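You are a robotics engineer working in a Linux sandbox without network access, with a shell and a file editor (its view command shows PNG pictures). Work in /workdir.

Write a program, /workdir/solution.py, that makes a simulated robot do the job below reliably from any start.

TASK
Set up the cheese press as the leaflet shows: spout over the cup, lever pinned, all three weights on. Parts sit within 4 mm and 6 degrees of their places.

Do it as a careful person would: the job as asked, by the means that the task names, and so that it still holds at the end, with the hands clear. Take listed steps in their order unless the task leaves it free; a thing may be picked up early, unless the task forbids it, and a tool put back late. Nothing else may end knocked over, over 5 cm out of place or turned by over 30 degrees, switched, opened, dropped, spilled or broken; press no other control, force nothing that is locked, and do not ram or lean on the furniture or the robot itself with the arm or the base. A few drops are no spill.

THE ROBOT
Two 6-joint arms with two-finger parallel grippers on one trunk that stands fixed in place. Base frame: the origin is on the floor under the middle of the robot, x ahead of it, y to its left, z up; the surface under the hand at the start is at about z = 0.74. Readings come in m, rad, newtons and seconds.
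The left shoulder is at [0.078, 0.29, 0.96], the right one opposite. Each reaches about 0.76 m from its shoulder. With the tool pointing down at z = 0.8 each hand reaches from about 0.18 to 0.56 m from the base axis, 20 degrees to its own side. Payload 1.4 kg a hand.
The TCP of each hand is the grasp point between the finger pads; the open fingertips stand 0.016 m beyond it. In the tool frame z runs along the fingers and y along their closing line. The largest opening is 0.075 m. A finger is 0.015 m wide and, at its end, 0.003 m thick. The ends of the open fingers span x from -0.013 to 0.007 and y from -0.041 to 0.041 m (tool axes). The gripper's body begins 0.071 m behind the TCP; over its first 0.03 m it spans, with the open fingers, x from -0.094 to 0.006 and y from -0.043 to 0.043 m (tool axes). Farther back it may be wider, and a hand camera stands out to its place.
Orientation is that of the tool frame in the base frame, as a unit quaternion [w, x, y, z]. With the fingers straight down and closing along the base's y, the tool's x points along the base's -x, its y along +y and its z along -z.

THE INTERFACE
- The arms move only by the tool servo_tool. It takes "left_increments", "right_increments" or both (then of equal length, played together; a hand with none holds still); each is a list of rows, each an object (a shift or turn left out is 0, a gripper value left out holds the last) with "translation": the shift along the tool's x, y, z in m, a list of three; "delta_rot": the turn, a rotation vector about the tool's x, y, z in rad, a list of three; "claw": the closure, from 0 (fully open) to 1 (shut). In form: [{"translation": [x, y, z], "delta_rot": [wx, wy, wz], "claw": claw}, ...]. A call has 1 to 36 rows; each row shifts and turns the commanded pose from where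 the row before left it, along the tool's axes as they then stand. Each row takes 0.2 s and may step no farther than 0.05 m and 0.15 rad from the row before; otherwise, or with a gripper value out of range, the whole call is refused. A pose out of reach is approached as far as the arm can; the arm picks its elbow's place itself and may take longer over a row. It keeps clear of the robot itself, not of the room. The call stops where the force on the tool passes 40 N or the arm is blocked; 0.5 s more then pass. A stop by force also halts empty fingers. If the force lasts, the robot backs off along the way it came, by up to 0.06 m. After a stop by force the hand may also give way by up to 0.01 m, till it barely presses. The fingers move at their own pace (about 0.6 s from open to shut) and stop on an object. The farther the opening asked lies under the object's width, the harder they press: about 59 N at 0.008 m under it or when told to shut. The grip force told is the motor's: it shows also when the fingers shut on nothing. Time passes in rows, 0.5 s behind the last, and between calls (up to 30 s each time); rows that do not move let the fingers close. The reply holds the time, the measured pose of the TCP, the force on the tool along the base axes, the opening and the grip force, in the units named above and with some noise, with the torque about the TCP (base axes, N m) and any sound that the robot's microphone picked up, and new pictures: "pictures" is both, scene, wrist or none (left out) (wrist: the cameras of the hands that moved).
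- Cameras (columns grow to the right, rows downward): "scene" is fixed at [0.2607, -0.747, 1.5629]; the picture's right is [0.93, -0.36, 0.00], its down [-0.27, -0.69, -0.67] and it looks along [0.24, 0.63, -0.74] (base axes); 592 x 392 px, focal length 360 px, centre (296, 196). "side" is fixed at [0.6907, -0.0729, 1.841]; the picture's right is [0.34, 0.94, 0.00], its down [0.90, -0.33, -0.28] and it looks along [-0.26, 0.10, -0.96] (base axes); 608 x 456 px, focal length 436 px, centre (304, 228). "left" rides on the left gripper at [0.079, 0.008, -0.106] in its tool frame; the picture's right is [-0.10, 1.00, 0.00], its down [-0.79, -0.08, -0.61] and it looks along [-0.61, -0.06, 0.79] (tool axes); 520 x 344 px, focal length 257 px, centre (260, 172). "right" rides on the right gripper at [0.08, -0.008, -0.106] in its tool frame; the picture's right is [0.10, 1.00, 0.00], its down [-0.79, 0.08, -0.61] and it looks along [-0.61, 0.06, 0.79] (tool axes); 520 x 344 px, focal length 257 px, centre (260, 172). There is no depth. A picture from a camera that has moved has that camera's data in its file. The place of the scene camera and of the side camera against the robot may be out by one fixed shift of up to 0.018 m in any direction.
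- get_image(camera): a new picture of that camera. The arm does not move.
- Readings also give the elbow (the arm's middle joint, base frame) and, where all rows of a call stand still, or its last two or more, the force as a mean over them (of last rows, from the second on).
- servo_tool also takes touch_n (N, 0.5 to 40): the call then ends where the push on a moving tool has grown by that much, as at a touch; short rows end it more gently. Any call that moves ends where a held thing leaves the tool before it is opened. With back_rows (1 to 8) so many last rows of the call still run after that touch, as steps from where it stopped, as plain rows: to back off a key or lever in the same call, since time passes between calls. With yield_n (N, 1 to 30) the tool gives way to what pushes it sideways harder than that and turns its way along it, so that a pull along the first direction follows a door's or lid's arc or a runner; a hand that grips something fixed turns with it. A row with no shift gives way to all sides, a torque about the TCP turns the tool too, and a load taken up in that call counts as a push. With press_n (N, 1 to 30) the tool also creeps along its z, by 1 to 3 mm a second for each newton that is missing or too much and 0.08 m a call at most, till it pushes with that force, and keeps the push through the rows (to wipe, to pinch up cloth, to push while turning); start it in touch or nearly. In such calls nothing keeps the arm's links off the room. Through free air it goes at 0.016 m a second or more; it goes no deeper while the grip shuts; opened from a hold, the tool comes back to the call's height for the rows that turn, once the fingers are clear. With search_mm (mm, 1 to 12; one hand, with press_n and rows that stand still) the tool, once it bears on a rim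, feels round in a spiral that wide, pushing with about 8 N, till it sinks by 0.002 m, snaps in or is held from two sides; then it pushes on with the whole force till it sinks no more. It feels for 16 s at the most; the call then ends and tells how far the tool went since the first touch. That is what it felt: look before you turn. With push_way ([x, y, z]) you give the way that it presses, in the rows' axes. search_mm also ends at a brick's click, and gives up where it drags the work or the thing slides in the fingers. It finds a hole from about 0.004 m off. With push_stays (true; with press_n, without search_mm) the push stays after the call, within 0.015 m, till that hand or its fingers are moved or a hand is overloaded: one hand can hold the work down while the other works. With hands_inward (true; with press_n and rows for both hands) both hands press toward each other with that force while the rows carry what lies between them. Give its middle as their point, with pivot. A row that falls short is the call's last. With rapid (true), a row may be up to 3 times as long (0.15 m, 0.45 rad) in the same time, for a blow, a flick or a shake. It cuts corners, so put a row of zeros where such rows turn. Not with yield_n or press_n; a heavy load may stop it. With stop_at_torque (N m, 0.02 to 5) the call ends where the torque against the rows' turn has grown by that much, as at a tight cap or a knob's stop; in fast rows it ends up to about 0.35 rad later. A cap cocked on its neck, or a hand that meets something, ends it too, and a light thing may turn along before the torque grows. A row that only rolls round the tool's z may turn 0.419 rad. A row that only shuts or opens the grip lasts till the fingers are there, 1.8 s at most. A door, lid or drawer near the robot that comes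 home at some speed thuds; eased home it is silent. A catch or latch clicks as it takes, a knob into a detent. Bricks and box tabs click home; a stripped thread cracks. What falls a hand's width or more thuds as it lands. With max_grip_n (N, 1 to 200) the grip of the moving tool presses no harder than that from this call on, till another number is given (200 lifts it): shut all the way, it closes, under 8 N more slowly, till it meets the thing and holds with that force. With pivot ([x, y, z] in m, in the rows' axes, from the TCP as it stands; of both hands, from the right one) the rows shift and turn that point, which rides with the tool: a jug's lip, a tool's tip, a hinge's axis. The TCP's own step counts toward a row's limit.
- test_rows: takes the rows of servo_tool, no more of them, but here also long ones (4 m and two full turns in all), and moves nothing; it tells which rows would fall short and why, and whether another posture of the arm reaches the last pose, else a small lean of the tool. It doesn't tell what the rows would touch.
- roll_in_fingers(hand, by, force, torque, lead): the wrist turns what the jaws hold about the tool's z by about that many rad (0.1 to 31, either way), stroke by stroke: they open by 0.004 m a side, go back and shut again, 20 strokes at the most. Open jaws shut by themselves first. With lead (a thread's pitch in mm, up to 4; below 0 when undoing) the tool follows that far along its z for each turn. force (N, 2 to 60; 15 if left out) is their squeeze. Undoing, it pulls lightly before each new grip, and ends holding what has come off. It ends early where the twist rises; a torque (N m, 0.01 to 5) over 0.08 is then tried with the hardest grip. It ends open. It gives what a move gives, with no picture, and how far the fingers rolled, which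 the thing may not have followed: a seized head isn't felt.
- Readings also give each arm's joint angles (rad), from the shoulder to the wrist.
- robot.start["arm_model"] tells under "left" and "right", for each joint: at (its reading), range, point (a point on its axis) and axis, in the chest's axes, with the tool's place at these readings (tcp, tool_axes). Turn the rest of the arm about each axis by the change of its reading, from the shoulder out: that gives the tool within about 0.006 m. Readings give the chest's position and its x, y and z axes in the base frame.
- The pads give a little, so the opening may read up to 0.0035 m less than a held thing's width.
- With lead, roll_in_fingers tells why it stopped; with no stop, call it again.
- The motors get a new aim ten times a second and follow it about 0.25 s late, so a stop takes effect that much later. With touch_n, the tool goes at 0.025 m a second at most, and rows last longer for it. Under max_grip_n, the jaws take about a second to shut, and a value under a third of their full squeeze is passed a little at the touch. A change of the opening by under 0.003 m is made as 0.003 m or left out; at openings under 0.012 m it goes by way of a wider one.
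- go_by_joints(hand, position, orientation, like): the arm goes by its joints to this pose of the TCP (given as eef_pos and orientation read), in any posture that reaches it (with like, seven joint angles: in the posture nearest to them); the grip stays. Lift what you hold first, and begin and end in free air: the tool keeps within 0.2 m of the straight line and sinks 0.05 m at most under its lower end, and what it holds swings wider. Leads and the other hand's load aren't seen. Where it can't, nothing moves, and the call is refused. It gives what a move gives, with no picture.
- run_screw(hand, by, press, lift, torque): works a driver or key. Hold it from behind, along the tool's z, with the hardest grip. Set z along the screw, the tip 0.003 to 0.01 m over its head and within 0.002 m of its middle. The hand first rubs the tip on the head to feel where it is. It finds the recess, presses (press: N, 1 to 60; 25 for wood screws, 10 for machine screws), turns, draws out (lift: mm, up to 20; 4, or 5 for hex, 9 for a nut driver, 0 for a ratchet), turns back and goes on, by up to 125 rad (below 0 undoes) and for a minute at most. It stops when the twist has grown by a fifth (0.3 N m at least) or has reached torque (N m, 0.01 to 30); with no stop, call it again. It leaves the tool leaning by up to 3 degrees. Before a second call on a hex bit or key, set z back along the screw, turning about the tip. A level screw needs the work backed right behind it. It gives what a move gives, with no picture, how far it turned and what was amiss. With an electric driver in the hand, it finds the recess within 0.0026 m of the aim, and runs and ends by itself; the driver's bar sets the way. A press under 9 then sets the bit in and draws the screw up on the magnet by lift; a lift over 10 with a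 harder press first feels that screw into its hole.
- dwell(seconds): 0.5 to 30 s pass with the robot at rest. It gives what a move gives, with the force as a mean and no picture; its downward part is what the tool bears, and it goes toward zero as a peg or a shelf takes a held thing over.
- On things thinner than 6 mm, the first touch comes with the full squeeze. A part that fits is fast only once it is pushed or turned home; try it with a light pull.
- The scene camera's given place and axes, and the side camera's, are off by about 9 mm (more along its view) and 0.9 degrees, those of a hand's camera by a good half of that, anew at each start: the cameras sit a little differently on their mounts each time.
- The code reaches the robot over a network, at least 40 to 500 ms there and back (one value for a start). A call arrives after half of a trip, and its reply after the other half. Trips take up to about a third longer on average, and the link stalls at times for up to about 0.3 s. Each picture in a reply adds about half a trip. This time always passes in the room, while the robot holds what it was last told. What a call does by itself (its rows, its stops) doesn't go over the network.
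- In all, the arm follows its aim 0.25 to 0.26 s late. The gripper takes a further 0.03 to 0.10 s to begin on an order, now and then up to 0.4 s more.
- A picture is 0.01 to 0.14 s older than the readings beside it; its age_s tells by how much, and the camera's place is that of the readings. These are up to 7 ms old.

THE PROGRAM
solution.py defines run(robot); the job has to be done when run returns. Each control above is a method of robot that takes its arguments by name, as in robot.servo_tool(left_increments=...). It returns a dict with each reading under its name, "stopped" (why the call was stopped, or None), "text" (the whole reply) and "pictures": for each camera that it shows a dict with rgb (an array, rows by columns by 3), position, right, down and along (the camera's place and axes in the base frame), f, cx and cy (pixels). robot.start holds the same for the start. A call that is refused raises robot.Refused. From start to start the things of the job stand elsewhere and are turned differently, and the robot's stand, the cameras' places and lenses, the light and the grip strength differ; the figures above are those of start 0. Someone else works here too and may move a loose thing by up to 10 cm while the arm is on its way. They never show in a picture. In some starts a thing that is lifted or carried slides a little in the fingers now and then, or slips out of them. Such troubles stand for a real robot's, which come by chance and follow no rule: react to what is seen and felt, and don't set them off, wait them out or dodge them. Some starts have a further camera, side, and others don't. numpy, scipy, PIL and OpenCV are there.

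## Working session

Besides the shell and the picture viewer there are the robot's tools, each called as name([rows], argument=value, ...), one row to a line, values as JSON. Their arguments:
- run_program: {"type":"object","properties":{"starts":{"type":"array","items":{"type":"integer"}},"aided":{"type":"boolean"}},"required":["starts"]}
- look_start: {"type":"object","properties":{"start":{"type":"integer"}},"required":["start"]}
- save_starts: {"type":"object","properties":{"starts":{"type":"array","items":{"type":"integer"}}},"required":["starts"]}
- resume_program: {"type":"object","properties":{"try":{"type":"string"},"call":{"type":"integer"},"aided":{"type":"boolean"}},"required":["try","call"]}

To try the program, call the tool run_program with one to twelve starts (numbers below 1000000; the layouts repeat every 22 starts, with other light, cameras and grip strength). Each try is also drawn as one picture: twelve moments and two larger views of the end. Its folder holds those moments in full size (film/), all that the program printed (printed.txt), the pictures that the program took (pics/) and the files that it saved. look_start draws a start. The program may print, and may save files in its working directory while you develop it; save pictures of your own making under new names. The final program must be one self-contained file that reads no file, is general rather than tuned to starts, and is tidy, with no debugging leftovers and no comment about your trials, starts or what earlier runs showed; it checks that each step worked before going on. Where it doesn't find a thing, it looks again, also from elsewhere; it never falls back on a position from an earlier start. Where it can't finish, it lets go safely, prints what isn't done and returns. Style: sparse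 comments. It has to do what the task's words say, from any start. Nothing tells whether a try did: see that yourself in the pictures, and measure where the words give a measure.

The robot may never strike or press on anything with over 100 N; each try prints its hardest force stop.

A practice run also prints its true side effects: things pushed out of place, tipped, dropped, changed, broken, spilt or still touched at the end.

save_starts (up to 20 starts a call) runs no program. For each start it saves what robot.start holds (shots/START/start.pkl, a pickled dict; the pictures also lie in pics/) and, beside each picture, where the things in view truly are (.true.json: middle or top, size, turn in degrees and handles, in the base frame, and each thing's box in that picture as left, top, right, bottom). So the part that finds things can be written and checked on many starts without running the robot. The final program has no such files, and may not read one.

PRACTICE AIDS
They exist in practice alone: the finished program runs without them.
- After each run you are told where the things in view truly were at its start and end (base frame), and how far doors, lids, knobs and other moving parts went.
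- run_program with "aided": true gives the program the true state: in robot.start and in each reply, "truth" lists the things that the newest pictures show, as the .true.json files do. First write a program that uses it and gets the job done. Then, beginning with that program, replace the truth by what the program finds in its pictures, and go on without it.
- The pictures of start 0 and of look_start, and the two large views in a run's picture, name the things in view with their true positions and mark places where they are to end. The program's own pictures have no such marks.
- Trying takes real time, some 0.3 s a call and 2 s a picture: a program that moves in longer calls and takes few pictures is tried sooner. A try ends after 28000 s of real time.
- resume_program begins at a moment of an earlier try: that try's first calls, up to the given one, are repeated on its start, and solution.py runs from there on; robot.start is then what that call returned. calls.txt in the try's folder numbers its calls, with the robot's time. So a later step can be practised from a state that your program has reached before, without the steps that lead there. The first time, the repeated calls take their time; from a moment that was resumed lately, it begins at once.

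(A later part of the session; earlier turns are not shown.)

```bash
cd /workdir && sed -n 1,290p src/j_job.py
```

```text
# ------------------------------------------------------------------ the job

class Step:
    """Where a part belongs on its support, how deep it goes in and with how much play; in mm and degrees."""

    def __init__(self, name, support, at, depth, play, marks=((0, 0, 0),), way=-Z, lean=0, watched=False, squeeze=200):
        self.name, self.support, self.at, self.way = name, support, shift(*at), way
        self.depth, self.play, self.marks = depth * MM, play * MM, np.array(marks) * MM
        self.lean, self.watched, self.squeeze = lean * DEG, watched, squeeze


STEPS = [
    Step('cup', 'base', (0, -113, 5.5), 4.2, 2.0, squeeze=14),
    Step('pan', 'base', (0, 0, 48), 7, 1.3),
    Step('mold', 'pan', (0, 0, 4.5), 4.5, 1.3),
    Step('follower', 'mold', (0, 0, 37.3), 21.5, 2),
    Step('post', 'base', (90, 0, 26), 22, 1.5, [(0, -17, 0), (0, 17, 0)], lean=6.5, watched=True),
    Step('bar', 'base', (0, 0, 140), 68, 1.5, [(-90, 0, 0), (90, 0, 0)], watched=True),
    Step('plunger', 'bar', (0, 0, -16.5), 34.5, 1.5, [(-10, 0, 0), (10, 0, 0)], lean=6.5),
    Step('lever', 'base', (56, 0, 177), 31, 1.5, [(-146, 0, 0), (34, 0, 0)], watched=True),
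    Step('pin', 'base', (-90, -8, 187), 42, 1.2, [(0, 33, 0), (0, 13, 0)], Y, watched=True),
    Step('spindle', 'lever', (145, 0, 1), 19, 1.2, lean=9, watched=True),
    *[Step(f'weight {n + 1}', 'spindle', (0, 0, 22 + 15 * n), 58 - 15 * n, 1.8) for n in range(3)]]
HOVER, LIFT = 0.022, 0.045 * UP
LEVER = Step('lever', 'base', (56, 0, 177), 0, 0, [(-146, 0, 10)])


class Fit:
    """A held part on its way into its place."""

    stride, nudging = 11 * MM, 2.5

    def __init__(self, job, thing, step, berth):
        self.job, self.thing, self.step, self.berth = job, thing, step, berth
        self.arm, self.other = thing.holder, job.world.other(thing.holder)
        self.support, self.watched = job.world.things[step.support], False
        self.turn = thing.turns[turn_of(inv(berth.grip @ thing.local) @ thing.turns).argmin()]
        self.axes = job.seat(step)[:3, :3]
        self.way = self.axes @ step.way

    def target(self, gap, offset=EYE):
        return self.job.seat(self.step, gap) @ offset @ self.turn @ inv(self.thing.local)

    @property
    def marks(self):
        return apply(self.thing.local @ inv(self.turn), self.step.marks)

    @property
    def gap(self):
        return -(apply(inv(self.job.seat(self.step)) @ self.arm.tool, self.marks) - self.step.marks).mean(0) @ self.step.way

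    def line_up(self, gap, within, most, offset=EYE):
        weights = np.eye(3) - 0.75 * bool(gap) * np.outer(self.way, self.way)
        self.job.bring(self.arm, self.target(gap, offset), within, self.marks, most, weights)

    def move(self, gap, offset=EYE, push=0.0, sideways=np.zeros(3)):
        return {self.arm: (self.target(gap, offset), push * self.way + self.axes @ sideways, self.marks.mean(0))}

    def observe(self):
        """Looks at the part and its support; tells whether the part was seen."""
        lever = self.job.world.things['lever']
        self.support.unsettle((0.15, 0.15, 0.05), (0.02, 0.02, 0.05))
        if self.thing.kind in ('spindle', 'weight'):
            lever.loosen(spread(0.1, (0.3, 0.3, 0.05)), lever.pose @ shift(-100, 0, 10))
        wanted = [self.support] + [self.other.held] * bool(self.other.held)
        seen = self.job.watch_load(self.arm, *wanted)
        return self.watched and self.thing in self.job.look(self.other, self.thing, *wanted) or seen

    def tip_in(self):
        """Leans the part so that a corner dips into the hole, and slides it against the far walls."""
        depth, arm = self.step.depth, self.arm
        sides = unit(grid((-1, 1), (-1, 1), (0,)))
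        leans = nudge(np.c_[0 * sides, np.cross(Z, sides) * self.step.lean])
        Q = arm.solve(self.target(depth, leans))
        k = np.argmin(np.minimum(strain(Q) + crowding(Room(arm).clearance(Q)), 50) + arm.world.random.random(4))
        start = pose(-sides[k] * (1.8 * MM + 0.1 * np.abs(self.step.marks).max())) @ leans[k]
        self.line_up(depth + 6 * MM, MM, 4, start)
        self.job.shove([self.move(depth - 4 * MM, start), self.move(depth - 2 * MM, start, 2)])
        self.job.shove([self.move(depth - 2 * MM, leans[k], 2, 4 * sides[k]),
                        self.move(depth - 5 * MM, between(EYE, leans[k], 2)[0], 3)])
        return self.gap < depth - 3 * MM

    def sway(self, gap, push, side):
        """A move that swings the part's tip to one side, about the mouth of the hole."""
        step = self.step
        mouth = pose(step.marks.mean(0) - step.way * max(step.depth - gap, 0))
        swing = nudge(np.r_[0, 0, 0, np.cross(step.way, side) * 1.5 * DEG])
        return self.move(gap, mouth @ swing @ inv(mouth), push, self.nudging * side)

    def press(self, push, wiggle=False):
        gap, across = self.gap - np.sign(push) * 2 * MM, np.cross(self.step.way, X)
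        angles = self.arm.world.random.uniform(0, 7) + 1.05 * np.arange(8 * wiggle)
        moves = [self.sway(gap, push, math.cos(a) * across + math.sin(a) * X) for a in angles]
        self.job.shove(moves + [self.sway(gap, push, 0 * X)], 0.006)
        self.job.shove([self.sway(self.gap - np.sign(push) * MM, 0, 0 * X)], 0.006)

    def slide(self, goal, patience=4):
        """Moves the part in or out, pressing and wiggling where it sticks; tells whether it got to that gap."""
        sign, stalls = np.sign(self.gap - goal), 0
        for _ in range(24):
            before, lead = self.gap, self.arm.lead
            left = sign * (before - goal)
            if left < 2.5 * MM or stalls > patience:
                break
            if stalls:
                self.press(sign * max(stalls, 2), stalls > 1)
                stalls = 0 if sign * (before - self.gap) > 1.5 * MM else stalls + 1
            else:
                stride = min(self.stride, max(6 * MM, left - 3 * MM), left + 2 * MM)
                self.job.glide(self.arm, self.target(before - sign * stride), 0.5, 4 * MM)
                if sign * (before - self.gap) < 0.4 * stride:
                    self.arm.lead, stalls = lead, 1
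        return left < 2.5 * MM

    def sink(self):
        home = self.slide(0)
        if home:
            self.press(1.5)
        return home

    def prepare(self, again):
        if self.step.watched or again:
            self.watched |= self.job.spot(self.other, self.thing, self.step, self.job.seat(self.step, self.step.depth) @ self.turn)

    def enter(self):
        step = self.step
        self.line_up(step.depth + 9 * MM, 2 * MM, 2)
        if not self.observe():
            self.job.unsure = True
            raise Trouble('it is not seen in the hand')
        lead = self.arm.lead
        if not step.lean:
            self.line_up(step.depth + 4 * MM, 0.5 * step.play, 5)
        if not step.lean or self.tip_in():
            self.sink()
        for last in (False, True):
            self.arm.lead = lead
            self.job.glide(self.arm, self.arm.tool, 0)
            self.observe()
            if last or not 3 * MM < self.gap < step.depth - 3 * MM or not self.sink():
                return self.gap < 3 * MM

    def withdraw(self):
        """Draws the part out again, or leaves it where it is stuck."""
        with suppress(Trouble):
            if self.slide(self.step.depth + 6 * MM):
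                return self.job.glide(self.arm, self.target(self.step.depth + HOVER), 0.3, 0.008)
        self.job.set_free(self.arm, self.berth, self.job.world.base)
        raise Trouble('it is stuck')

    def run(self):
        job = self.job
        job.travel(self.arm, self.arm.solve(self.target(self.step.depth + HOVER)))
        seen = self.observe()
        for attempt in range(4):
            try:
                self.prepare(attempt or not seen)
                if self.enter():
                    break
            except Trouble:
                if not self.arm.emptied and self.gap < self.step.depth + 3 * MM:
                    self.withdraw()
                raise
            self.withdraw()
        else:
            raise Trouble('it does not go in')
        job.set_free(self.arm, self.berth, self.support)
        seen = [self.thing in job.look(arm, self.thing, self.support) for arm in (self.arm, self.other)[:1 + self.watched]]
        if not (any(seen) and job.in_place(self.thing, self.step)):
            self.thing.unsettle(1.5, 2)
            self.thing.known = bool(job.look_over([self.thing], self.support, 2))


class PinFit(Fit):
    """Once the pin is in the front prong, the other hand holds the lever level until the pin has passed through it."""

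    stride, nudging = 8 * MM, 1.5

    def observe(self):
        self.job.cradle()
        return super().observe()

    def take_lever(self):
        job, lever = self.job, self.job.world.things['lever']
        room = Room(self.other, [lever], self.arm.solve(self.target(0)))
        fits = berths(self.other, lever, lever.pose, grips_for(lever), 0.01 * UP, room=room)
        cost = fits.cost + 6 * np.abs(fits.grip[:, 0, 3] + 0.1) + job.dislike(lever.pose @ fits.grip)
        if np.isinf(cost.min()):
            raise Trouble('the lever cannot be held')
        job.take(self.other, lever, some(fits, cost.argmin()), 200)
        self.lever = Fit(job, lever, LEVER, self.other.berth)

    def lever_offset(self, right, up):
        """Moves the lever's hole by some millimetres; the lever rocks on the plunger."""
        return shift(right - 56) @ rot(1, up / 90) @ shift(56)

    def sway(self, gap, push, side):
        move = super().sway(gap, push, side)
        if self.other.held:
            move.update(self.lever.move(0, self.tap @ self.lever_offset(2 * side[0], 2 * side[2]), 0, -1.2 * side))
        return move

    def thread(self):
        """Tries the lever at its reckoned place and round it, until the pin passes."""
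        self.observe()
        self.take_lever()
        for n, tap in enumerate(((0, 0), (0, 0), (0, -2), (0, 2), (2, 0), (-2, 0))):
            self.tap = self.lever_offset(*tap)
            for _ in range(1 if n else 2):
                self.observe()
                self.lever.line_up(0, 0.6 * MM, 4, self.tap)
            if self.slide(19 * MM, 3) or self.gap < 24 * MM:
                break
            self.slide(34 * MM, 3)
        self.job.set_free(self.other, self.other.berth, self.job.world.base)
        self.lever.thing.fitted = True
        self.prepare(True)
        self.observe()
        return self.gap < 28 * MM

    def sink(self):
        return (self.gap < 28 * MM or self.slide(33.5 * MM) and self.thread()) and super().sink()


class Job(Pilot):
    unsure, shunned, reason = False, (), 'it would not stay'

    def seat(self, step, gap=0.0):
        T = self.world.things[step.support].pose @ pose(-gap * step.way) @ step.at
        if step.support in ('pan', 'mold'):
            T = pose(np.r_[self.world.base.pose[:2, 3] - T[:2, 3], 0] / 2) @ T
        return T

    def misfit(self, thing, step):
        """How far a part is from its place, by what angle it leans and by what angle it is turned."""
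        off = inv(self.seat(step)) @ thing.pose
        axis = 1 if thing.kind == 'pin' else 2
        centre = np.zeros(3) if thing.kind == 'pan' else thing.shape.middle
        return (norm(apply(off, centre) - centre), math.acos(min(off[axis, axis], 1)),
                turn_of(off @ thing.turns).min() if len(thing.turns) < 3 else 0.0)

    def in_place(self, thing, step, within=3.5 * MM):
        far, lean, turn = self.misfit(thing, step)
        return (thing.known and far < within + 4 * MM * (thing.kind == 'lever') and turn < 5 * DEG
                and lean < (3 if step.depth < 8 * MM else 5.5) * DEG)

    def cradle(self):
        """Takes in that the forks keep the lever in line."""
        self.world.assume(self.world.things['lever'], self.world.base, self.seat(LEVER), spread((50, 0.6, 50), (2, 20, 0.3)))

    def settle(self, thing, step):
        """Takes in that a part is in its place."""
        thing.fitted, seat = True, self.seat(step)
        thing.attach(self.world.things[step.support])
        if thing.kind == 'lever':
            self.cradle()
        elif thing.kind not in ('pin', 'spindle'):
            level = seat @ thing.turns[turn_of(inv(thing.pose) @ seat @ thing.turns).argmin()]
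            self.world.assume(thing, thing.parent, level, spread((step.play / MM,) * 2 + (1,), (0.5, 0.5, 90)))

    def dislike(self, tools):
        """A cost for the poses near those at which a grip has just failed."""
        return sum(1.5 * ((turn_of(inv(T) @ tools) < 0.3) & (norm(T[:3, 3] - tools[:, :3, 3], axis=1) < 0.03)) for T in self.shunned)

    def take(self, arm, thing, berth, squeeze):
        """Goes round a thing, watching it on the way, and grips it; a hand that holds it lets go."""
        def target(gap):
            return thing.pose @ pose(gap * berth.way) @ berth.grip

        planned, seen, giver = target(0), False, thing.holder
        self.shunned += planned,
        self.travel(arm, arm.solve(target(STANDOFF)), berth.opening)
        for gap, within in ((0.02, 3 * MM), (0, 1.3 * MM)):
            seen |= thing in self.look(arm, thing)
            off = twist_of(inv(planned) @ target(0))
            if not thing.known or norm(off[:3]) > 7 * MM or norm(off[3:]) > 9 * DEG:
                if gap == 0:
                    self.glide(arm, pose(planned[:3, :3] @ inv(berth.grip)[:3, :3] @ berth.way * STANDOFF) @ planned)
                self.shunned = ()
                raise Trouble('it has moved')
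            if not seen:
                thing.known = bool(thing.holder) or thing.fitted
                raise Trouble('it is not to be seen')
            self.bring(arm, target(gap), within)
        self.grip(arm, 0, max_grip_n=squeeze)
        T = thing.pose
        if not -5.5 * MM < arm.width - berth.width < 4 * MM:
            self.let_go(arm, berth, T)
```

```bash
cd /workdir && sed -n 291,540p src/j_job.py
```

```text
            thing.unsettle(5, 5)
            raise Trouble('the grip is amiss')
        if giver:
            self.grip(giver, giver.berth.opening, max_grip_n=200)
            giver.held = None
        self.hold(arm, thing, berth)
        self.shunned = ()
        if giver:
            self.let_go(giver, giver.berth, T)

    def hold(self, arm, thing, berth):
        """Takes in that the thing is now centred between this hand's fingers."""
        thing.attach(arm)
        thing.local = thing.local @ berth.grip @ inv(berth.held)
        thing.loosen(spread((1, 2.5, 1), (2.5, 2, 2.5)), arm.tool)
        A = adjoint(berth.held)
        slack_y = 1.5 if berth.width < 6 * MM else 0.4
        self.world.assume(thing, arm, arm.tool @ inv(berth.held), A @ spread((8, slack_y, 8), (3 * slack_y, 20, 3 * slack_y)) @ A.T)
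        arm.held, arm.gripped, arm.berth, thing.fitted = thing, arm.width, berth, False

    def let_go(self, arm, berth, T):
        """Opens the fingers and draws them back from a thing at the pose T."""
        self.grip(arm, berth.opening, max_grip_n=200)
        self.glide(arm, pose(T[:3, :3] @ berth.way * STANDOFF) @ arm.tool)

    def watch_load(self, arm, *others):
        """Tells whether the held thing is seen."""
        thing = arm.held
        if arm.emptied:
            raise Trouble('it has slipped out')
        return thing in self.look(arm, thing, self.world.base, *others) or regain(self.views[-1], thing)

    def spot(self, arm, thing, step, T):
        """Brings the free hand's camera to where it best sees the part meet its support."""
        world, worker = self.world, thing.holder
        support, marks = world.things[step.support], apply(T, step.marks)
        lateral, centre = np.eye(3) - 0.7 * np.outer(*[support.pose[:3, :3] @ step.way] * 2), marks.mean(0)
        shifts = np.concatenate([lateral @ np.c_[np.eye(3), -skew(mark - centre)] for mark in marks])

        def information(eye):
            doubt = 0
            for each, turn in ((thing, 15), (support, 0.3)):
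                sight = eye.sight(each.shape, each.pose, eye.screens(each), 200)
                A = sight.rates(np.zeros(6))[2] @ adjoint(inv(each.pose) @ pose(centre))
                weight = 0.05 * sight.weight * np.exp(-(cdist(apply(each.pose, sight.rows[:, 0]), marks).min(1) / 0.055) ** 2)
                doubt = doubt + np.linalg.inv(A.T @ (A * weight[:, None]) + np.linalg.inv(spread(10, turn)))
            return np.linalg.inv(doubt)

        own = information(Eye(world, worker, worker.tool, worker.width)) + np.linalg.inv(spread(2, 2))
        path = worker.solve(np.array([self.seat(step, gap) for gap in (0, step.depth / 2)]) @ inv(self.seat(step)) @ T @ inv(thing.local))
        path = path[slack(path) > 0]
        beads = body_beads(worker.frames(path), WIDEST).reshape(-1, 3)
        return self.view_from(
            arm, viewpoints(arm, marks, 0.15, 0.34),
            lambda eye, _: 1 / np.trace(shifts @ np.linalg.solve(own + information(eye), shifts.T)),
            (beads, np.tile(RADII, len(path))) if len(path) else None)

    def set_free(self, arm, berth, parent=None):
        thing, arm.held = arm.held, None
        T = arm.tool @ inv(berth.grip)
        self.glide(arm, arm.tool, 0)
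        thing.attach(parent)
        thing.unsettle(1, 1.5)
        self.let_go(arm, berth, T)

    def put_down(self, arm, thing, T, berth):
        """Sets the held thing on the table at the pose T."""
        turn = berth.grip @ thing.local
        self.travel(arm, arm.solve(shift(z=35) @ T @ berth.grip))
        self.watch_load(arm)
        self.bring(arm, shift(z=8) @ T @ turn @ inv(thing.local), 2 * MM)
        self.glide(arm, shift(z=-6) @ T @ turn @ inv(thing.local), 0, 4 * MM)
        self.set_free(arm, berth)
        lay_down(thing, 3)
        if thing not in self.look(arm, thing):
            thing.known = False
            self.seek(thing, thing.middle)

    def hand_over(self, giver, thing, move, squeeze):
        self.travel(giver, giver.solve(move.at @ inv(thing.local)))
        self.watch_load(giver)
        giver.berth = move.berth
        self.take(self.world.other(giver), thing, move.second, squeeze)

    def advance(self, thing, step, aside):
        """Makes the next move that brings a part nearer to its place, or aside; tells whether it has been laid aside."""
        world, seat = self.world, self.seat(step)
        carry = -(seat[:3, :3] @ step.way) * (step.depth + HOVER)
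        lodged = world.things[step.support].fitted or step.support == 'base'
        lift = carry if lodged and norm(thing.pose[:3, 3] - seat[:3, 3]) < step.depth + 0.01 else LIFT
        fitters = [] if aside or self.unsure else [world.left] if thing.kind == 'pin' else world.arms
        move = plan(thing, seat, carry, lift, fitters, self.dislike)
        if not move:
            thing.known = bool(thing.holder)
            raise Trouble('no way to grip it')
        arm = move.arm
        self.park(world.other(arm))
        if not thing.holder:
            self.take(arm, thing, move.first, step.squeeze)
            self.glide(arm, pose(lift) @ arm.tool, 0.5, 0.01)
            self.watch_load(arm)
        elif move.kind == 'relay':
            self.put_down(arm, thing, move.at, move.berth)
            self.unsure = False
            return aside
        elif move.kind == 'handover':
            self.hand_over(arm, thing, move, step.squeeze)
        else:
            (PinFit if thing.kind == 'pin' else Fit)(self, thing, step, move.berth).run()
            if not self.in_place(thing, step):
                raise Trouble('it is not in its place')
        return False

    def mount(self, step, aside=False):
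        """Brings a part to its place, or out of the way, whatever happens to it meanwhile."""
        thing, troubles, self.shunned = self.world.things[step.name], 0, ()
        for _ in range(24):
            try:
                for needed in (self.world.base, thing):
                    if not needed.known:
                        self.seek(needed, needed.middle if needed.middle[2] > 0.7 else None)
                if not aside and not thing.holder and self.in_place(thing, step):
                    self.settle(thing, step)
                    return True
                if self.advance(thing, step, aside):
                    return True
            except Trouble as trouble:
                self.recover(thing, trouble)
                troubles += 1
            if troubles > (2 if aside and not thing.holder else 9):
                break
        return False

    def recover(self, thing, trouble):
        self.reason = trouble
        for arm in self.world.arms:
            held = arm.held
            if held and arm.emptied:
                held.attach(None)
                arm.held, held.known, self.unsure = None, False, False
            elif held and held is not thing:
                with suppress(Trouble):
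                    self.set_free(arm, arm.berth, self.world.base)
                held.fitted = True

    def loose(self):
        return [(step, thing) for step in STEPS for thing in [self.world.things[step.name]] if thing.known and not thing.fitted]

    def clear_the_way(self):
        """Lays aside the parts that the growing press would put out of reach."""
        world, places, built, gone = self.world, {'base': self.world.base.pose}, [], []

        def effort(thing, *imagined):
            costs = []
            for arm in world.arms:
                room = Room(arm, [thing] + gone * bool(imagined), world.other(arm).home)
                room.shapes += imagined
                grips, first = pickups(arm, thing, LIFT, room=room)
                costs.append((grips.costs + first.cost).min())
            return min(costs)

        for step in STEPS:
            thing = world.things[step.name]
            if built and thing.known and not thing.fitted and norm(thing.middle - world.base.middle) < 0.36:
                if effort(thing, *built) > effort(thing) + 3:
                    self.mount(step, True)
            places[step.name] = places[step.support] @ step.at
            built.append((thing.shape, places[step.name]))
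            gone.append(thing)

    def unburden(self, thing):
        """Lays aside what lies on a part."""
        for step, other in self.loose():
            if thing.known and other is not thing:
                P = apply(pose(np.outer((0.3, 0.6, 1), LIFT)) @ thing.pose, thing.shape.probes)
                if gaps_to(other.shape, other.pose, P, 0).min() < 0:
                    self.mount(step, True)

    def look_over(self, things, beside, least=1):
        """Looks at some things from fresh places, until each was seen so many times; gives those that were seen."""
        counts = dict.fromkeys(things, 0)

        def rate(eye, _):
            return sum(min(eye.sight(t.shape, t.pose, eye.screens(t), 40).weight.sum(), 300) ** 0.5 for t in wanted)

        for arm in self.world.arms * 2:
            wanted = [thing for thing in things if counts[thing] < least and thing.known]
            if wanted:
                self.park(self.world.other(arm))
                if self.view_from(arm, viewpoints(arm, [t.middle for t in wanted], 0.2, 0.34), rate, most=30):
                    for thing in set(self.look(arm, beside, *wanted)) & set(wanted):
                        counts[thing] += 1
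        return [thing for thing in things if counts[thing] and thing.known]

    def inspect(self):
        """Looks the press over; a part that is not in its place counts as loose again."""
        things = [self.world.things[step.name] for step in STEPS]
        for thing in things:
            thing.unsettle(0.3, 0.2)
        seen = self.look_over(things, self.world.base)
        for step, thing in zip(STEPS, things):
            thing.known = thing in seen
            thing.fitted = self.in_place(thing, step, 5 * MM)

    def assemble(self):
        things = [self.world.things[step.name] for step in STEPS]
        self.clear_the_way()
        for _ in range(3):
            for n, (step, thing) in enumerate(zip(STEPS, things)):
                if not thing.fitted:
                    if n and any(later.fitted for later in things[n:]):
                        raise Trouble(f'the {step.name} has shifted')
                    self.unburden(thing)
                    if not self.mount(step):
                        raise Trouble(f'{step.name}: {self.reason}')
            self.inspect()
            if all(thing.fitted for thing in things):
                return

    def finish(self):
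        """Lays down whatever is still held and takes the hands away."""
        for step in STEPS:
            if self.world.things[step.name].holder:
                self.mount(step, True)
        for arm in self.world.arms * 2:
            with suppress(Trouble):
                if arm.held:
                    self.set_free(arm, arm.berth)
                self.park(arm)


def run(robot):
    job = Job(robot)
    try:
        job.survey()
        job.assemble()
    except Trouble as trouble:
        print('Stopped:', trouble)
    job.finish()
    missing = [step.name for step in STEPS if not job.world.things[step.name].fitted]
    print('Not done: ' + ', '.join(missing) if missing else 'The press is set up.')
```

```bash
cd /workdir && cat src/f_search.py
```

```text
# ----------------------------------------------------------- finding things

LIKENESS = np.array([
    # green pale red brass black white blue dark hidden
    [1, 0, 0, 0, 0, 0, 0, 0, 0],
    [-2.5, 1, -0.1, 0.3, -0.4, 0.2, -0.4, 0.2, 0],
    [-2.5, 0.15, 1, 0, -0.3, -0.4, -0.4, 0.8, 0],
    [-1.2, 0.1, 0, 1.3, -0.3, -0.2, -0.4, 0.2, 0],
    [-2.5, -0.3, -0.4, -0.4, 1, 0, 0, -0.1, 0],
    [-2.5, 0.5, -0.4, -0.2, 0.1, 1, -0.4, -0.2, 0],
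    [-2.0, 0.6, -0.4, -0.4, 0.3, 0.7, 1.8, -0.1, 0],
    [-2.5, 0.2, 0.7, -0.1, 0.2, -0.4, -0.4, 1, 0],
    [1, 1, 1, 1, 1, 1, 1, 1, 0],
    [-0.8, 0.2, -0.4, -0.2, 0.5, 1.4, -0.4, -0.2, 0]], np.float32)
LOOKALIKES = {'lever': [shift(z=10) @ rot(2, a) @ rot(0, b) @ shift(z=-10) for a, b in grid((0, math.pi), (0, HALF))],
              'post': [shift(z=z) @ rot(0, a) @ rot(2, b) for z, a in ((0, 0), (182, math.pi)) for b in (0, HALF)],
              'plunger': [EYE, rot(2, HALF)], 'rack': [EYE, rot(2, math.pi)]}


class Top:
    """The outline of as much of the table as has been seen."""

    def __init__(self, views, earlier=None):
        P = [earlier.corners] if earlier else [[(0.35, 0), (0.4, 0), (0.35, 0.05)]]
        for view in views:
            ground = view.ground(4 * np.argwhere(view.green()[::4, ::4]))
            P.append(ground[norm(ground - view.pose[:2, 3], axis=1) < 0.9])
        P = np.concatenate(P)
        outline = cv2.convexHull(P[P[:, 0] > 0.12].astype(np.float32))
        hull = ConvexHull(cv2.approxPolyDP(outline, 0.003, True)[:, 0])
        self.corners, self.sides = hull.points[hull.vertices], hull.equations

    def beyond(self, P):
        return (P[..., :2] @ self.sides[:, :2].T + self.sides[:, 2]).max(-1)


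@functools.lru_cache(None)
def resting_poses(shape):
    """The ways in which a shape can lie on a flat top."""
    if shape is SHAPES['pin']:
        return shape.upright @ rot(1, np.arange(6) * 60 * DEG)
    points = shape.edges[:, 0]
    hull, poses = ConvexHull(points), []
    for corners, (*normal, offset) in zip(points[hull.simplices], hull.equations):
        shares = np.linalg.lstsq((corners - shape.centre).T, normal, rcond=None)[0]
        if shares.min() > -1e-6 and all(T[2, :3] @ normal > -0.99 for T in poses):
            poses.append(pose(-offset * UP, Rotation.align_vectors([-UP], [normal])[0].as_matrix()))
    return np.array(poses)


class Clues:
    """The colours in some pictures that neither the robot nor the known things account for."""

    def __init__(self, views, thing):
        self.views, self.thing, self.shape, self.random = views, thing, thing.shape, thing.world.random
        self.tints, self.rays, self.top = sorted(set(thing.shape.tints)), [], Top(views, thing.world.top)
        self.leaflet = thing.world.things['leaflet']
        main = np.bincount(thing.shape.tints).argmax()
        self.maps = [self.paint(view, thing, main) for view in views]
        self.rays = np.concatenate(self.rays)

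    def paint(self, view, thing, main):
        def cover(solid, T):
            C = apply(inv(view.pose) @ T, solid.rows[:, 0])
            uv, mask = view.pixels(C[C[:, 2] > 0.02]) / 2, np.zeros_like(labels)
            if len(uv) > 2:
                cv2.fillConvexPoly(mask, cv2.convexHull(uv.round().astype(np.int32)), 1)
            return cv2.dilate(mask, None) > 0

        plain, screens = view.labels()[::2, ::2], view.screens(thing)
        labels, pixels = plain.copy(), np.argwhere(np.isin(plain, (PALE, RED, DARK, BLACK)))
        labels[tuple(pixels[self.top.beyond(view.ground(2 * pixels)) > -0.004].T)] = HIDDEN
        if thing.kind == 'post' and self.leaflet.known:
            screens = [screen for screen in screens if screen[0] is not self.leaflet.shape]
            paper = cover(self.leaflet.shape.solids[0], self.leaflet.pose)
            labels[paper] = np.where(plain == WHITE, GREEN, plain)[paper]
        for shape, T, _ in screens:
            for solid in shape.solids:
                alike = (LIKENESS[solid.tint] > 0.1) | (shape in (FINGER, SHELF))
                labels[cover(solid, T) & alike[labels]] = HIDDEN
        C = apply(inv(view.pose), view.beads)
        for (u, v), r in zip(view.pixels(C[C[:, 2] > 0.05]) / 2, (view.f * RADII / C[:, 2])[C[:, 2] > 0.05]):
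            cv2.circle(labels, (int(u), int(v)), int(0.6 * r), HIDDEN, -1)
        D = view.rays(2 * np.argwhere(LIKENESS[main][labels] > 0.75))
        self.rays.append(np.stack(np.broadcast_arrays(view.pose[:3, 3], D), 1)[D[:, 2] < -0.1])
        maps = cv2.GaussianBlur(LIKENESS[[GREEN, HIDDEN] + self.tints].T[labels], (0, 0), 0.7)
        return np.pad(maps, ((1, 1), (1, 1), (0, 0)))

    def hints(self, cells):
        """How much of the thing's colour is seen at each place, from 0 to 1."""
        eye, D = np.moveaxis(self.rays[::1 + len(self.rays) // 3000], 1, 0)
        spots = eye + D * (TABLE + 0.015 - eye[:, 2:]) / D[:, 2:]
        counts = np.sqrt((cdist(cells, spots) < 0.03).sum(1))
        return counts / (counts.max() + 1)

    def merit(self, T, n=40, m=40, skin=None):
        """How well the colours fit each of the poses, at n points inside and m around."""
        P = apply(T, np.r_[self.shape.skin[:n] if skin is None else skin, self.shape.halo[:m]]).astype(np.float32)
        layer = 2 + np.searchsorted(self.tints, self.shape.tints[:n])
        total, seen, free = 0, 1.0, P[:, n:, 2] < TABLE
        for view, maps in zip(self.views, self.maps):
            C = apply(inv(view.pose).astype(np.float32), P)
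            u, v = np.moveaxis(np.clip(view.pixels(C) / 2 + 1.5, 0, view.size // 2 + 1).astype(int), -1, 0)
            total = total + maps[v[:, :n], u[:, :n], layer].mean(1)
            seen = seen + maps[v[:, :n], u[:, :n], 1].mean(1)
            free = np.maximum(free, maps[v[:, n:], u[:, n:], 0])
        sunk = (np.minimum(P[:, :n, 2] - TABLE, clearances(self.thing, P[:, :n, None], 0)) < -2 * MM).mean(1)
        sunk += 0.3 * (self.top.beyond(P[:, :8]) > 0.02).mean(1)
        return total / seen * (1 + 1 / len(self.views)) + 0.6 * free.mean(1) - 3 * sunk

    def varied(self, T, merit, toll):
        """Orders poses by merit, less a toll for each better one at the same place."""
        cell = np.round(apply(T, self.shape.middle[None])[:, 0, :2] / 0.05) @ [100, 1]
        order = np.lexsort((-merit, cell))
        rank = np.arange(len(T)) - np.searchsorted(cell[order], cell[order])
        return order[np.argsort(toll * rank - merit[order])]

    def possible(self, T, near):
        middle = apply(T, self.shape.middle[None])[:, 0]
        possible = (self.top.beyond(middle) < 0) & (near is None or norm(middle - near, axis=1) < 0.25)
        if self.leaflet.known:
            x, y, _ = apply(inv(self.leaflet.pose), middle).T
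            possible &= ((y < -0.01) | (np.abs(x) > 0.21)) & (middle[:, 0] < 0.8)
        return possible

    def guesses(self, attitudes, height, free, near):
        """Poses that fit the colours; free, from 0 to 1, is how far they may stray from the attitudes and the height."""
        n, random = 50000, self.random
        if not len(self.rays):
            return []
        T = rot(2, random.uniform(0, 2 * math.pi, n)) @ attitudes[random.integers(len(attitudes), size=n)]
        if free:
            T = nudge(np.c_[np.zeros((n, 3)), random.normal(0, 0.7 * free, (n, 3)) * random.random((n, 1)) ** 2]) @ T
            T[:, 2, 3] += height + 0.06 * free * random.random(n) ** 1.5 - apply(T, self.shape.skin[:20])[..., 2].min(1)
        T[:, 2, 3] += TABLE
        point = apply(T, self.shape.skin[random.integers(len(self.shape.skin), size=n), None])[:, 0]
        eye, D = np.moveaxis(self.rays[random.integers(len(self.rays), size=n)], 1, 0)
        T[:, :3, 3] += eye + D * ((point[:, 2] - eye[:, 2]) / D[:, 2])[:, None] - point
        T = T[self.possible(T, near)]
        T = T[self.varied(T, random.random(len(T)), 0.005)[:16000 if self.shape.radius > 0.06 or free else 4000]]
        if not len(T):
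            return []
        T = T[self.varied(T, self.merit(T, 7, 1), 0.01)[:1500]]
        merit = self.merit(T, 25, 15)
        axes = np.array([1, 1, free] + [1.2 / self.shape.radius * a for a in (free, free, 1)])
        wide = max(10, self.shape.radius / MM / 5)
        for size in np.geomspace(wide, 1.3, 11 if free else 7):
            keep = 60 if size > 9 else 30 if size > 4 else 12
            T = T[self.varied(T, merit, 0.06)[:keep]]
            twists = random.standard_normal((500 // keep, len(T), 6)) * axes * size * MM
            twists[0] = 0
            about = pose(apply(T, self.shape.middle[None])[:, 0])
            T = about @ nudge(twists.reshape(-1, 6)).reshape(-1, len(T), 4, 4) @ inv(about) @ T
            merit = (self.merit(T.reshape(-1, 4, 4)) + self.possible(T.reshape(-1, 4, 4), near) - 1).reshape(T.shape[:2])
            T, merit = T[merit.argmax(0), np.arange(T.shape[1])], merit.max(0)
        if self.shape is SHAPES['pan']:
            turned = T[:, None] @ rot(2, np.arange(0, 360, 6) * DEG)
            spout = grid((-6, 0, 6), (-70, -80, -88, -96), (7,)) * MM
            T = turned[np.arange(len(T)), self.merit(turned.reshape(-1, 4, 4), 12, 1, spout).reshape(len(T), -1).argmax(1)]
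            merit = self.merit(T)
        best = []
        for i in np.argsort(-merit):
            marks = apply(T[i], self.shape.skin[:30])
            if all(np.abs(self.shape.distance(apply(inv(B), marks))).max() > 6 * MM for B in best):
                best.append(T[i])
        return best[:3]


def fit(views, thing, T, cov, most=200):
    """Lays a thing's edges onto those in several pictures; gives the pose and the share of edges found."""
    for doubt in (cov, cov / 4):
        sights = [v.sight(thing.shape, T, v.screens(thing), most) for v in views]
        sights = [s for s in sorted(sights, key=lambda s: -s.weight.sum())[:4] if s.weight.sum() > 25]
        if not sights:
            return T, 0.0
        views, doubt = [s.eye for s in sights], about_middle(thing.shape, T, doubt)
        z = align(sights, doubt, anneal(sights, doubt, thing.world.random, 1500))[0]
        T = T @ nudge(z)
    slip = about_middle(thing.shape, T, spread(1.3, 0.4))
    shares = [align([s], slip, z, z)[3] for s in sights]
    return T, np.average(shares, weights=[s.weight.sum() ** 0.5 for s in sights])


def fit_roughly(view, thing, T):
    """The same for each quarter turn, with a camera that may be askew by some degrees."""
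    ray = np.r_[unit(apply(T, thing.shape.middle) - view.pose[:3, 3]), 0, 0, 0]
    cov = spread(12, 4) + np.outer(ray, ray) * 0.02 ** 2
    fits = [fit([view], thing, turned, cov) for turned in T @ rot(2, np.arange(4) * HALF)]
    fits.append(fit([view], thing, max(fits, key=lambda f: f[1])[0], cov))
    return max(fits, key=lambda f: f[1])


def clearances(thing, P, far=0.035):
    """The room between each row of points and the other known things."""
    gaps = [gaps_to(t.shape, t.pose, P, 0, far) for t in thing.world.known() if t is not thing]
    return np.minimum.reduce(gaps + [np.full(P.shape[:-2], far)])


def settled(shape, T):
    """The nearest pose in which a shape rests on the table, how far it sinks to get there and how far it tips."""
    rests = resting_poses(shape)
    rest, at = rests[np.argmax(rests[:, 2, :3] @ T[2, :3])], apply(T, shape.centre)
    sink, lean = at[2] - TABLE - apply(rest, shape.centre)[2], np.cross(T[:3, :3] @ rest[2, :3], UP)
    return pose(at - sink * UP) @ nudge(np.r_[0, 0, 0, lean]) @ pose(-at) @ T, abs(sink), norm(lean)


Find = namedtuple('Find', 'merit share pose')


def find(views, thing, near=None, roughly=False):
    """Looks for a thing in pictures, anywhere on the table; tells whether it was found."""
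    shape, clues, found = thing.shape, Clues(views, thing), []
    rests, turn = resting_poses(shape), min(10, 0.35 / shape.radius)

    def judge(T, cov, most=200):
        T, share = fit_roughly(views[0], thing, T) if roughly else fit(views, thing, T, cov, most)
        if free and clearances(thing, apply(T, shape.probes)) > 6 * MM:
            T, share = fit(views, thing, settled(shape, T)[0], spread((6, 6, 0.7), (0.3, 0.3, turn)), most)
        toppled = T[2, 2] < 0.5 and thing.kind in ('cup', 'pan', 'mold', 'follower')
        return Find(share + 0.5 * clues.merit(T[None], 150, 150)[0] - 0.04 * min(stage, 2) - 0.1 * toppled, share, T)

    def best(finds):
        return max(finds, key=lambda f: f.merit, default=Find(0, 0, EYE))

    fallen = [(rests, 0, 0), (rests, 0.017, 0.12), (rests, 0, 1), (rests, 0, 1)]
    for stage, (attitudes, height, free) in enumerate([(shape.upright[None], 0, 0)] + fallen * (thing.kind in MASS)):
        cov = spread(4, turn) if free else spread((4, 4, 0.7), (0.3, 0.3, turn))
        found.append(best(judge(T, cov) for T in clues.guesses(attitudes, height, free, near)))
        if thing.kind in LOOKALIKES and found[-1].merit > 0.3:
            found[-1] = best(judge(found[-1].pose @ S, cov * (1.5 if free else 0.15), 700) for S in LOOKALIKES[thing.kind])
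        if found[-1].merit > 1.0:
            break
    merit, share, T = best(found)
    thing.debug = [(round(float(f[0]), 2), round(float(f[1]), 2)) for f in found]
    if merit < 0.88 or share < (0.7 if roughly else 0.4):
        return False
    if thing.kind in ('bar', 'lever', 'weight') and T[2, 2] < -0.2:
        T = T @ pose(shape.middle) @ rot(0, math.pi) @ pose(-shape.middle)
    if roughly:
        camera = views[0].arm.camera
        thing.reset(inv(camera.pose) @ T, about_middle(shape, T, spread(3, 0.7)), camera)
        thing.attach(None)
    else:
        thing.reset(T, about_middle(shape, T, spread(2, min(3, 0.12 / shape.radius))))
    thing.known, thing.fitted, thing.share = True, False, share
    lay_down(thing, 12 if roughly else 1)
    return True


def lay_down(thing, leeway=1):
    """Takes in that a thing rests on the table, where it nearly seems to."""
    T, sink, lean = settled(thing.shape, thing.pose)
    if sink < 3 * MM * leeway and lean < min(0.06, 3 * MM / thing.shape.radius) * leeway:
        A = adjoint(inv(thing.pose) @ pose(apply(thing.pose, thing.shape.centre)))
        thing.world.assume(thing, None, T, A @ spread((500, 500, 0.3), (0.1, 0.1, 90)) @ A.T)
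```

```bash
cd /workdir && cat src/e_vision.py
```

```text
# ------------------------------------------------------------------- vision

class Eye:
    """A hand camera at some pose, and what stands in its way."""

    def __init__(self, world, arm, tool, width):
        self.world, self.arm = world, arm
        self.f, self.centre, self.size = arm.lens
        self.pose = tool @ arm.camera.local
        self.fingers = finger_poses(tool, width)
        other = world.other(arm)
        self.beads = body_beads(other.links, other.width)

    def pixels(self, P):
        return self.centre + self.f * P[..., :2] / np.maximum(P[..., 2:], 1e-3)

    def rays(self, rows_columns):
        uv = rows_columns[:, ::-1]
        return np.c_[(uv - self.centre) / self.f, np.ones(len(uv))] @ self.pose[:3, :3].T

    def ground(self, rows_columns):
        D = self.rays(rows_columns)
        return self.pose[:2, 3] + D[:, :2] * (TABLE - self.pose[2, 3]) / np.minimum(D[:, 2:], -0.01)

    def shows(self, P, screens):
        """Indices of the points that are in the picture and not behind anything."""
        C = apply(inv(self.pose), P)
        uv, eye = self.pixels(C), self.pose[:3, 3]
        index = np.flatnonzero((C[:, 2] > 0.03) & (uv > 4).all(1) & (uv < self.size - 5).all(1))
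        for shape, T, grow in screens:
            near = index[self.grazes(P[index], apply(T, shape.middle)[None], shape.radius)]
            if len(near):
                back = inv(T)
                index = np.setdiff1d(index, near[shape.hides(apply(back, P[near]), apply(back, eye), grow)], True)
        return index[~self.grazes(P[index], self.beads, RADII + 2 * MM)]

    def grazes(self, P, centres, radii):
        eye = self.pose[:3, 3]
        ray, off = P - eye, centres - eye
        length, along = (ray * ray).sum(1)[:, None], ray @ off.T
        t = np.clip(along / length, 0, 1)
        return ((off * off).sum(1) - 2 * t * along + t * t * length < radii ** 2).any(1)

    def screens(self, without=None):
        return ([(FINGER, T, 1.2 * MM) for T in self.fingers] + [(SHELF, EYE, 0.0)]
                + [(t.shape, t.pose, 0.3 * MM) for t in self.world.known() if t is not without])

    def sight(self, shape, T, screens, most=260):
        return Sight(self, shape, T, screens + [(shape, T, -0.2 * MM)], most)


class Sight:
    """The edges of one shape that one camera should see."""

    def __init__(self, eye, shape, T, screens, most):
        self.eye, self.shape, self.T, self.screens = eye, shape, T, screens
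        self.M = inv(eye.pose) @ T
        rows, weight, rim = shape.features(inv(self.M)[:3, 3])
        self.rows, self.weight, self.rim = rows, weight, rim
        stride = max(1, len(rows) // (3 * most))
        index = np.arange(0, len(rows), stride)
        index = index[eye.shows(apply(T, rows[index, 0]), screens)]
        if len(index) > most:
            stride *= len(index) / most
            index = index[np.linspace(0, len(index) - 1, most).astype(int)]
        self.rows, self.rim = rows[index], rim[index]
        self.length = np.minimum(self.project(np.zeros(6))[3] * stride, 12)
        self.weight = weight[index] * self.length

    def motion(self, P, z):
        """Pixels of points of the shape, and how they move with its twist."""
        M = self.M @ nudge(z)
        C = apply(M, P)
        D = np.zeros((len(P), 2, 3))
        D[:, 0, 0] = D[:, 1, 1] = 1
        D[:, :, 2] = -C[:, :2] / C[:, 2:]
        D = D * (self.eye.f / C[:, 2])[:, None, None] @ M[:3, :3]
        return self.eye.pixels(C), np.concatenate([D, -D @ skew(P)], 2)

    def project(self, z):
        uv, J = self.motion(self.rows[:, 0], z)
        along = (J[:, :, :3] @ self.rows[:, 1, :, None])[..., 0]
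        normal = unit(along[:, ::-1] * [-1, 1])
        out = (J[:, :, :3] @ self.rows[:, 2:].sum(1)[:, :, None])[..., 0]
        normal *= np.where((normal * out).sum(1) < 0, -1, 1)[:, None]
        return uv, normal, J, norm(along, axis=1) * STEP

    def rates(self, z):
        uv, normal, J, _ = self.project(z)
        return uv, normal, (normal[:, None] @ J)[:, 0]

    def bare(self, z):
        """The share of the shape's surface at which the picture shows only the table."""
        P = apply(self.T @ nudge(z), self.shape.skin)
        P = P[self.eye.shows(P, self.screens[:-1])]
        u, v = self.eye.pixels(apply(inv(self.eye.pose), P)).round().astype(int).T
        return self.eye.green()[v, u].sum() / (len(P) + 25)


class View(Eye):
    """A picture that was taken."""

    def __init__(self, world, arm, picture):
        super().__init__(world, arm, arm.tool, arm.width)
        self.rgb = picture['rgb']
        self.image = cv2.GaussianBlur(self.rgb.astype(np.float32), (0, 0), 0.6)
        self.painted = None

    def labels(self):
        """The tint of each pixel, judged against the table's."""
        if self.painted is None:
            r, g, b = np.moveaxis(np.log(self.image + 4) - self.arm.table, -1, 0)
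            red, blue = r - g, b - g
            grey, wood = (blue > 0.07) & (red < 0.32), (red > 0.6) | (red > 0.44) & (blue + 1.1 * red > 0.34)
            burnt = (self.image[..., 0] > 205) & (self.image[..., 2] > 140)
            self.painted = np.select(
                [(red < 0.09) & (np.abs(blue + 0.03) < 0.15) & (g < 0.6) & ~burnt, blue - red > 0.3, grey & (g < -0.12), grey,
                 burnt, blue + 1.1 * red < 0.05, (red > 0.32) & (g < -0.3), wood],
                [GREEN, BLUE, BLACK, WHITE, PALE, BRASS, DARK, RED], PALE).astype(np.uint8)
        return self.painted

    def green(self):
        return cv2.erode(np.uint8(self.labels() == GREEN), np.ones((5, 5), np.uint8))

    @functools.lru_cache(5)
    def edge_maps(self):
        """Edge strength in eight directions, at three degrees of blur."""
        gx, gy = (cv2.Sobel(self.image, cv2.CV_32F, *d) / 8 for d in ((1, 0), (0, 1)))
        xx, yy, xy = (np.einsum('ijk,ijk->ij', a, b) for a, b in ((gx, gx), (gy, gy), (gx, gy)))
        power = [np.sqrt(np.maximum(c * c * xx + s * s * yy + 2 * c * s * xy, 0))
                 for c, s in ((math.cos(a), math.sin(a)) for a in np.arange(8) * math.pi / 8)]
        strength, maps = [np.clip((power[k] - 1.7 * power[k - 4] - 3) / 15, 0, 1) for k in range(8)], {}
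        for r in (1, 3, 6):
            disc = cv2.getStructuringElement(cv2.MORPH_ELLIPSE, (2 * r + 1,) * 2)
            wide = [cv2.GaussianBlur(cv2.dilate(s, disc), (0, 0), 0.7 * r) for s in strength]
            layers = np.stack([m - 0.7 * cv2.blur(m, (41, 41)) for m in wide]).astype(np.float16)
            maps[r] = np.pad(layers, ((0, 0), (1, 1), (1, 1)), constant_values=0.1)
        return maps

    def nearest_edge(self, uv, normal, reach):
        """Offset of the likeliest edge along each normal, and how clear it is."""
        d = np.arange(-reach - 1.5, reach + 1.6, 0.5)
        profile = 0
        for side in (-1, 0, 1):
            X = ((uv + side * normal[:, ::-1] * [1, -1])[:, None] + d[:, None] * normal[:, None]).astype(np.float32)
            profile = profile + cv2.remap(self.image, X[..., 0], X[..., 1], cv2.INTER_LINEAR,
                                          borderMode=cv2.BORDER_REPLICATE) / 3
        G = norm(profile[:, 4:] - profile[:, :-4], axis=2) / 2
        d, middle = d[3:-3], G[:, 1:-1]
        peak = (middle >= G[:, :-2]) & (middle > G[:, 2:]) & (middle > 4.5)
        merit = peak * np.minimum(middle, 25) * np.exp(-(d / reach) ** 2)
        i, j = np.arange(len(uv)), merit.argmax(1)
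        a, b, c = G[i, j], G[i, j + 1], G[i, j + 2]
        offset = d[j] + 0.25 * np.clip((a - c) / np.minimum(a - 2 * b + c, -1e-6), -1, 1)
        return offset, (merit.max(1) > 0) * np.minimum(b / 14, 1)


def about_middle(shape, T, cov):
    """A covariance along the room's axes at the shape's middle, as one of its own twist."""
    A = adjoint(inv(T) @ pose(apply(T, shape.middle)))
    return A @ cov @ A.T


def root(cov):
    values, vectors = np.linalg.eigh(cov)
    return vectors * np.sqrt(np.maximum(values, 0))


def anneal(sights, cov, random, tries=3000):
    """The twist within cov that lays the edges best onto those in the pictures."""
    L, total = root(cov), sum(s.weight.sum() for s in sights)
    picks = [random.choice(len(s.rows), max(1, int(160 * s.weight.sum() / total)), p=s.weight / s.weight.sum())
             for s in sights]

    def linear(x):
        for s, i in zip(sights, picks):
            uv, normal, J, _ = s.project(L @ x)
            way = np.round(np.arctan2(normal[i, 1], normal[i, 0]) * 8 / math.pi).astype(int) % 8
            yield s.eye, uv[i] - J[i] @ L @ x, way, J[i].reshape(-1, 6) @ L

    def score(X, blur):
        merit = -0.5 * (X * X).sum(1)
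        for view, uv, way, J in parts:
            U = np.clip(uv + (X @ J.T).reshape(len(X), -1, 2) + 1.5, 0, view.size + 1).astype(int)
            merit += 0.6 * view.edge_maps()[blur][way, U[..., 1], U[..., 0]].sum(1, dtype=np.float32)
        return merit

    parts = list(linear(np.zeros(6)))
    J = np.concatenate([p[3] for p in parts])
    _, gain, axes = np.linalg.svd(J / math.sqrt(len(J) / 2), full_matrices=False)
    X = 1.2 * random.standard_normal((int(tries * np.clip(gain[0] / 10, 0.2, 4)), 6))
    for blur, pixels, keep in ((6, 4, 150), (6, 3, 100), (3, 2, 60), (3, 1.5, 40), (1, 1, 20), (1, 0.6, 10)):
        if blur < 6 or gain[0] > 4:
            X = X[np.argsort(-score(X, blur))[:keep]]
            if gain[0] > 10 and blur == 3:
                parts = list(linear(X[0]))
            Y = np.repeat(X, 600 // keep, 0)
            X = np.r_[X, Y + (random.standard_normal(Y.shape) * np.minimum(pixels / (gain + 1e-9), 0.5)) @ axes]
    return L @ X[score(X, 1).argmax()]


EDGE_TRUST, SWELL = 0.3, 0.2


def align(sights, cov, z, mean=np.zeros(6)):
    """Refines a twist on the nearest edges; also gives its information and the share of edges found.

    A seventh unknown lets the whole outline swell or shrink a little, as it does with blur and shade."""
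    z, mean, cov = np.r_[z, 0], np.r_[mean, 0], block_diag(cov, 1)
    for reach in (3.5, 2.5, 2, 2):
        found = []
        for s in sights:
            uv, normal, A = s.rates(z[:6])
            A = np.c_[A, s.rim * np.hypot(SWELL, SWELL * MM * norm(A[:, :3], axis=1))]
            offset, clear = s.eye.nearest_edge(uv + z[6] * A[:, 6:] * normal, normal, reach)
            found.append((A, offset + A @ z, clear * s.weight))
        A, target, weight = (np.concatenate(column) for column in zip(*found))
        for _ in range(3):
            miss = target - A @ z
            W = EDGE_TRUST * weight / (1 + (miss / (0.4 * reach)) ** 2) ** 2
            information, gradient = A.T @ (A * W[:, None]), A.T @ (W * target)
            z = mean + cov @ np.linalg.solve(np.eye(7) + information @ cov, gradient - information @ mean)
    hits, tied = weight * np.exp(-(target - A @ z) ** 2), information[:6, 6] / (information[6, 6] + 1)
    return (z[:6], information[:6, :6] - np.outer(tied, information[6, :6]), gradient[:6] - tied * gradient[6],
            hits.sum() / sum(s.weight.sum() for s in sights))


def blur_of(sight, cov):
    """How far, in pixels, the edges may be from where they are expected."""
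    A = sight.rates(np.zeros(6))[2]
    return math.sqrt(np.average(((A @ cov) * A).sum(1), weights=sight.weight))


Match = namedtuple('Match', 'share bare information gradient')


def match(view, thing, cov):
    """How a thing fits a picture near where it is expected; None if too little of it is in view."""
    sight, z = view.sight(thing.shape, thing.pose, view.screens(thing)), np.zeros(6)
    if sight.weight.sum() < 40:
        return None
    if blur_of(sight, cov) > 1.3:
        z = anneal([sight], cov, view.world.random)
        moved = view.sight(thing.shape, thing.pose @ nudge(z), sight.screens[:-1])
        if moved.weight.sum() < 40:
            return None
        sight.rows, sight.weight, sight.rim = moved.rows, moved.weight, moved.rim
    z, information, gradient, share = align([sight], cov, z)
    return Match(share, sight.bare(z) > (0.3 if thing.kind == 'pan' else 0.06), information, gradient)


SLIPS = (0.03, 0.1), (0.3, 0.3), (1, 0.33)


def track(view, thing, slip=None, content=0.35, least=0.35):
    """Updates the filter from one thing in one picture. True: seen, False: not there, None: can't tell.

    The farther it would have slipped, the better it has to fit there."""
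    camera = view.arm.camera
    view.pose, view.fingers = camera.pose, finger_poses(view.arm.tool, view.arm.width)
    cov = thing.doubt(camera)
    best, thing.share, slipped = match(view, thing, cov), 0.0, 0
    for scale, gain in SLIPS if best and slip is not None else ():
        if best.bare or best.share < min(content, 0.95 - gain):
            other = match(view, thing, cov + scale * slip)
            if other and not other.bare and other.share > (0.5 if best.bare else max(0.62, best.share + gain)):
                best, slipped = other, scale
    if slipped:
        thing.loosen(slipped * slip)
    if best:
        thing.share = best.share
    if not best or best.bare or best.share < least:
        return False if best and best.bare else None
    floor = about_middle(thing.shape, thing.pose, spread(2.5, 1) if thing.kind in ('rack', 'leaflet') else spread(0.15, 0.06))
    damping = np.linalg.inv(np.eye(6) + best.information @ floor)
    view.world.learn(thing, camera, damping @ best.information, damping @ best.gradient)
    return True


def finger_slip(thing):
    A = adjoint(inv(thing.local))
    return A @ spread((6, 1, 6), (3, 12, 3)) @ A.T


def regain(view, thing):
    """Looks whether a held thing has swung round between the fingers."""
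    local, options = thing.local, []
    for angle in (20, -20, 40, -40, 60, -60, 85, -85):
        thing.local = rot(1, angle * DEG) @ local
        found = match(view, thing, thing.doubt(view.arm.camera) + finger_slip(thing))
        if found and not found.bare and found.share > 0.6:
            options.append((found.share, thing.local))
    thing.local = max(options, key=lambda option: option[0], default=(0, local))[1]
    if options:
        thing.loosen(finger_slip(thing))
    return bool(options) and track(view, thing)


class Jaws:
    """The outline of the open fingers, as a shape."""

    def __init__(self, width):
        rows = np.concatenate([edge_rows(stations(a, b), unit(b - a), UP, UP)
                               for a, b in zip(FINGER_OUTLINE, FINGER_OUTLINE[1:])])
        rows[:, 0, 1] += width / 2
        self.rows = np.r_[rows, rows * [1, -1, 1]]

    def features(self, eye):
        return self.rows, np.full(len(self.rows), 0.7), np.zeros(len(self.rows), bool)


def find_mount(view):
    """Learns from the fingers how the camera sits on the hand."""
    arm = view.arm
    sight = Sight(view, Jaws(arm.width), arm.tool, [], 260)
    cov = arm.doubt(arm.camera)
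    z = anneal([sight], 2.5 * cov, view.world.random, 8000)
    z, information, gradient, share = align([sight], cov, z)
    if share > 0.6:
        view.world.learn(arm, arm.camera, information, gradient)
    return share > 0.6
```

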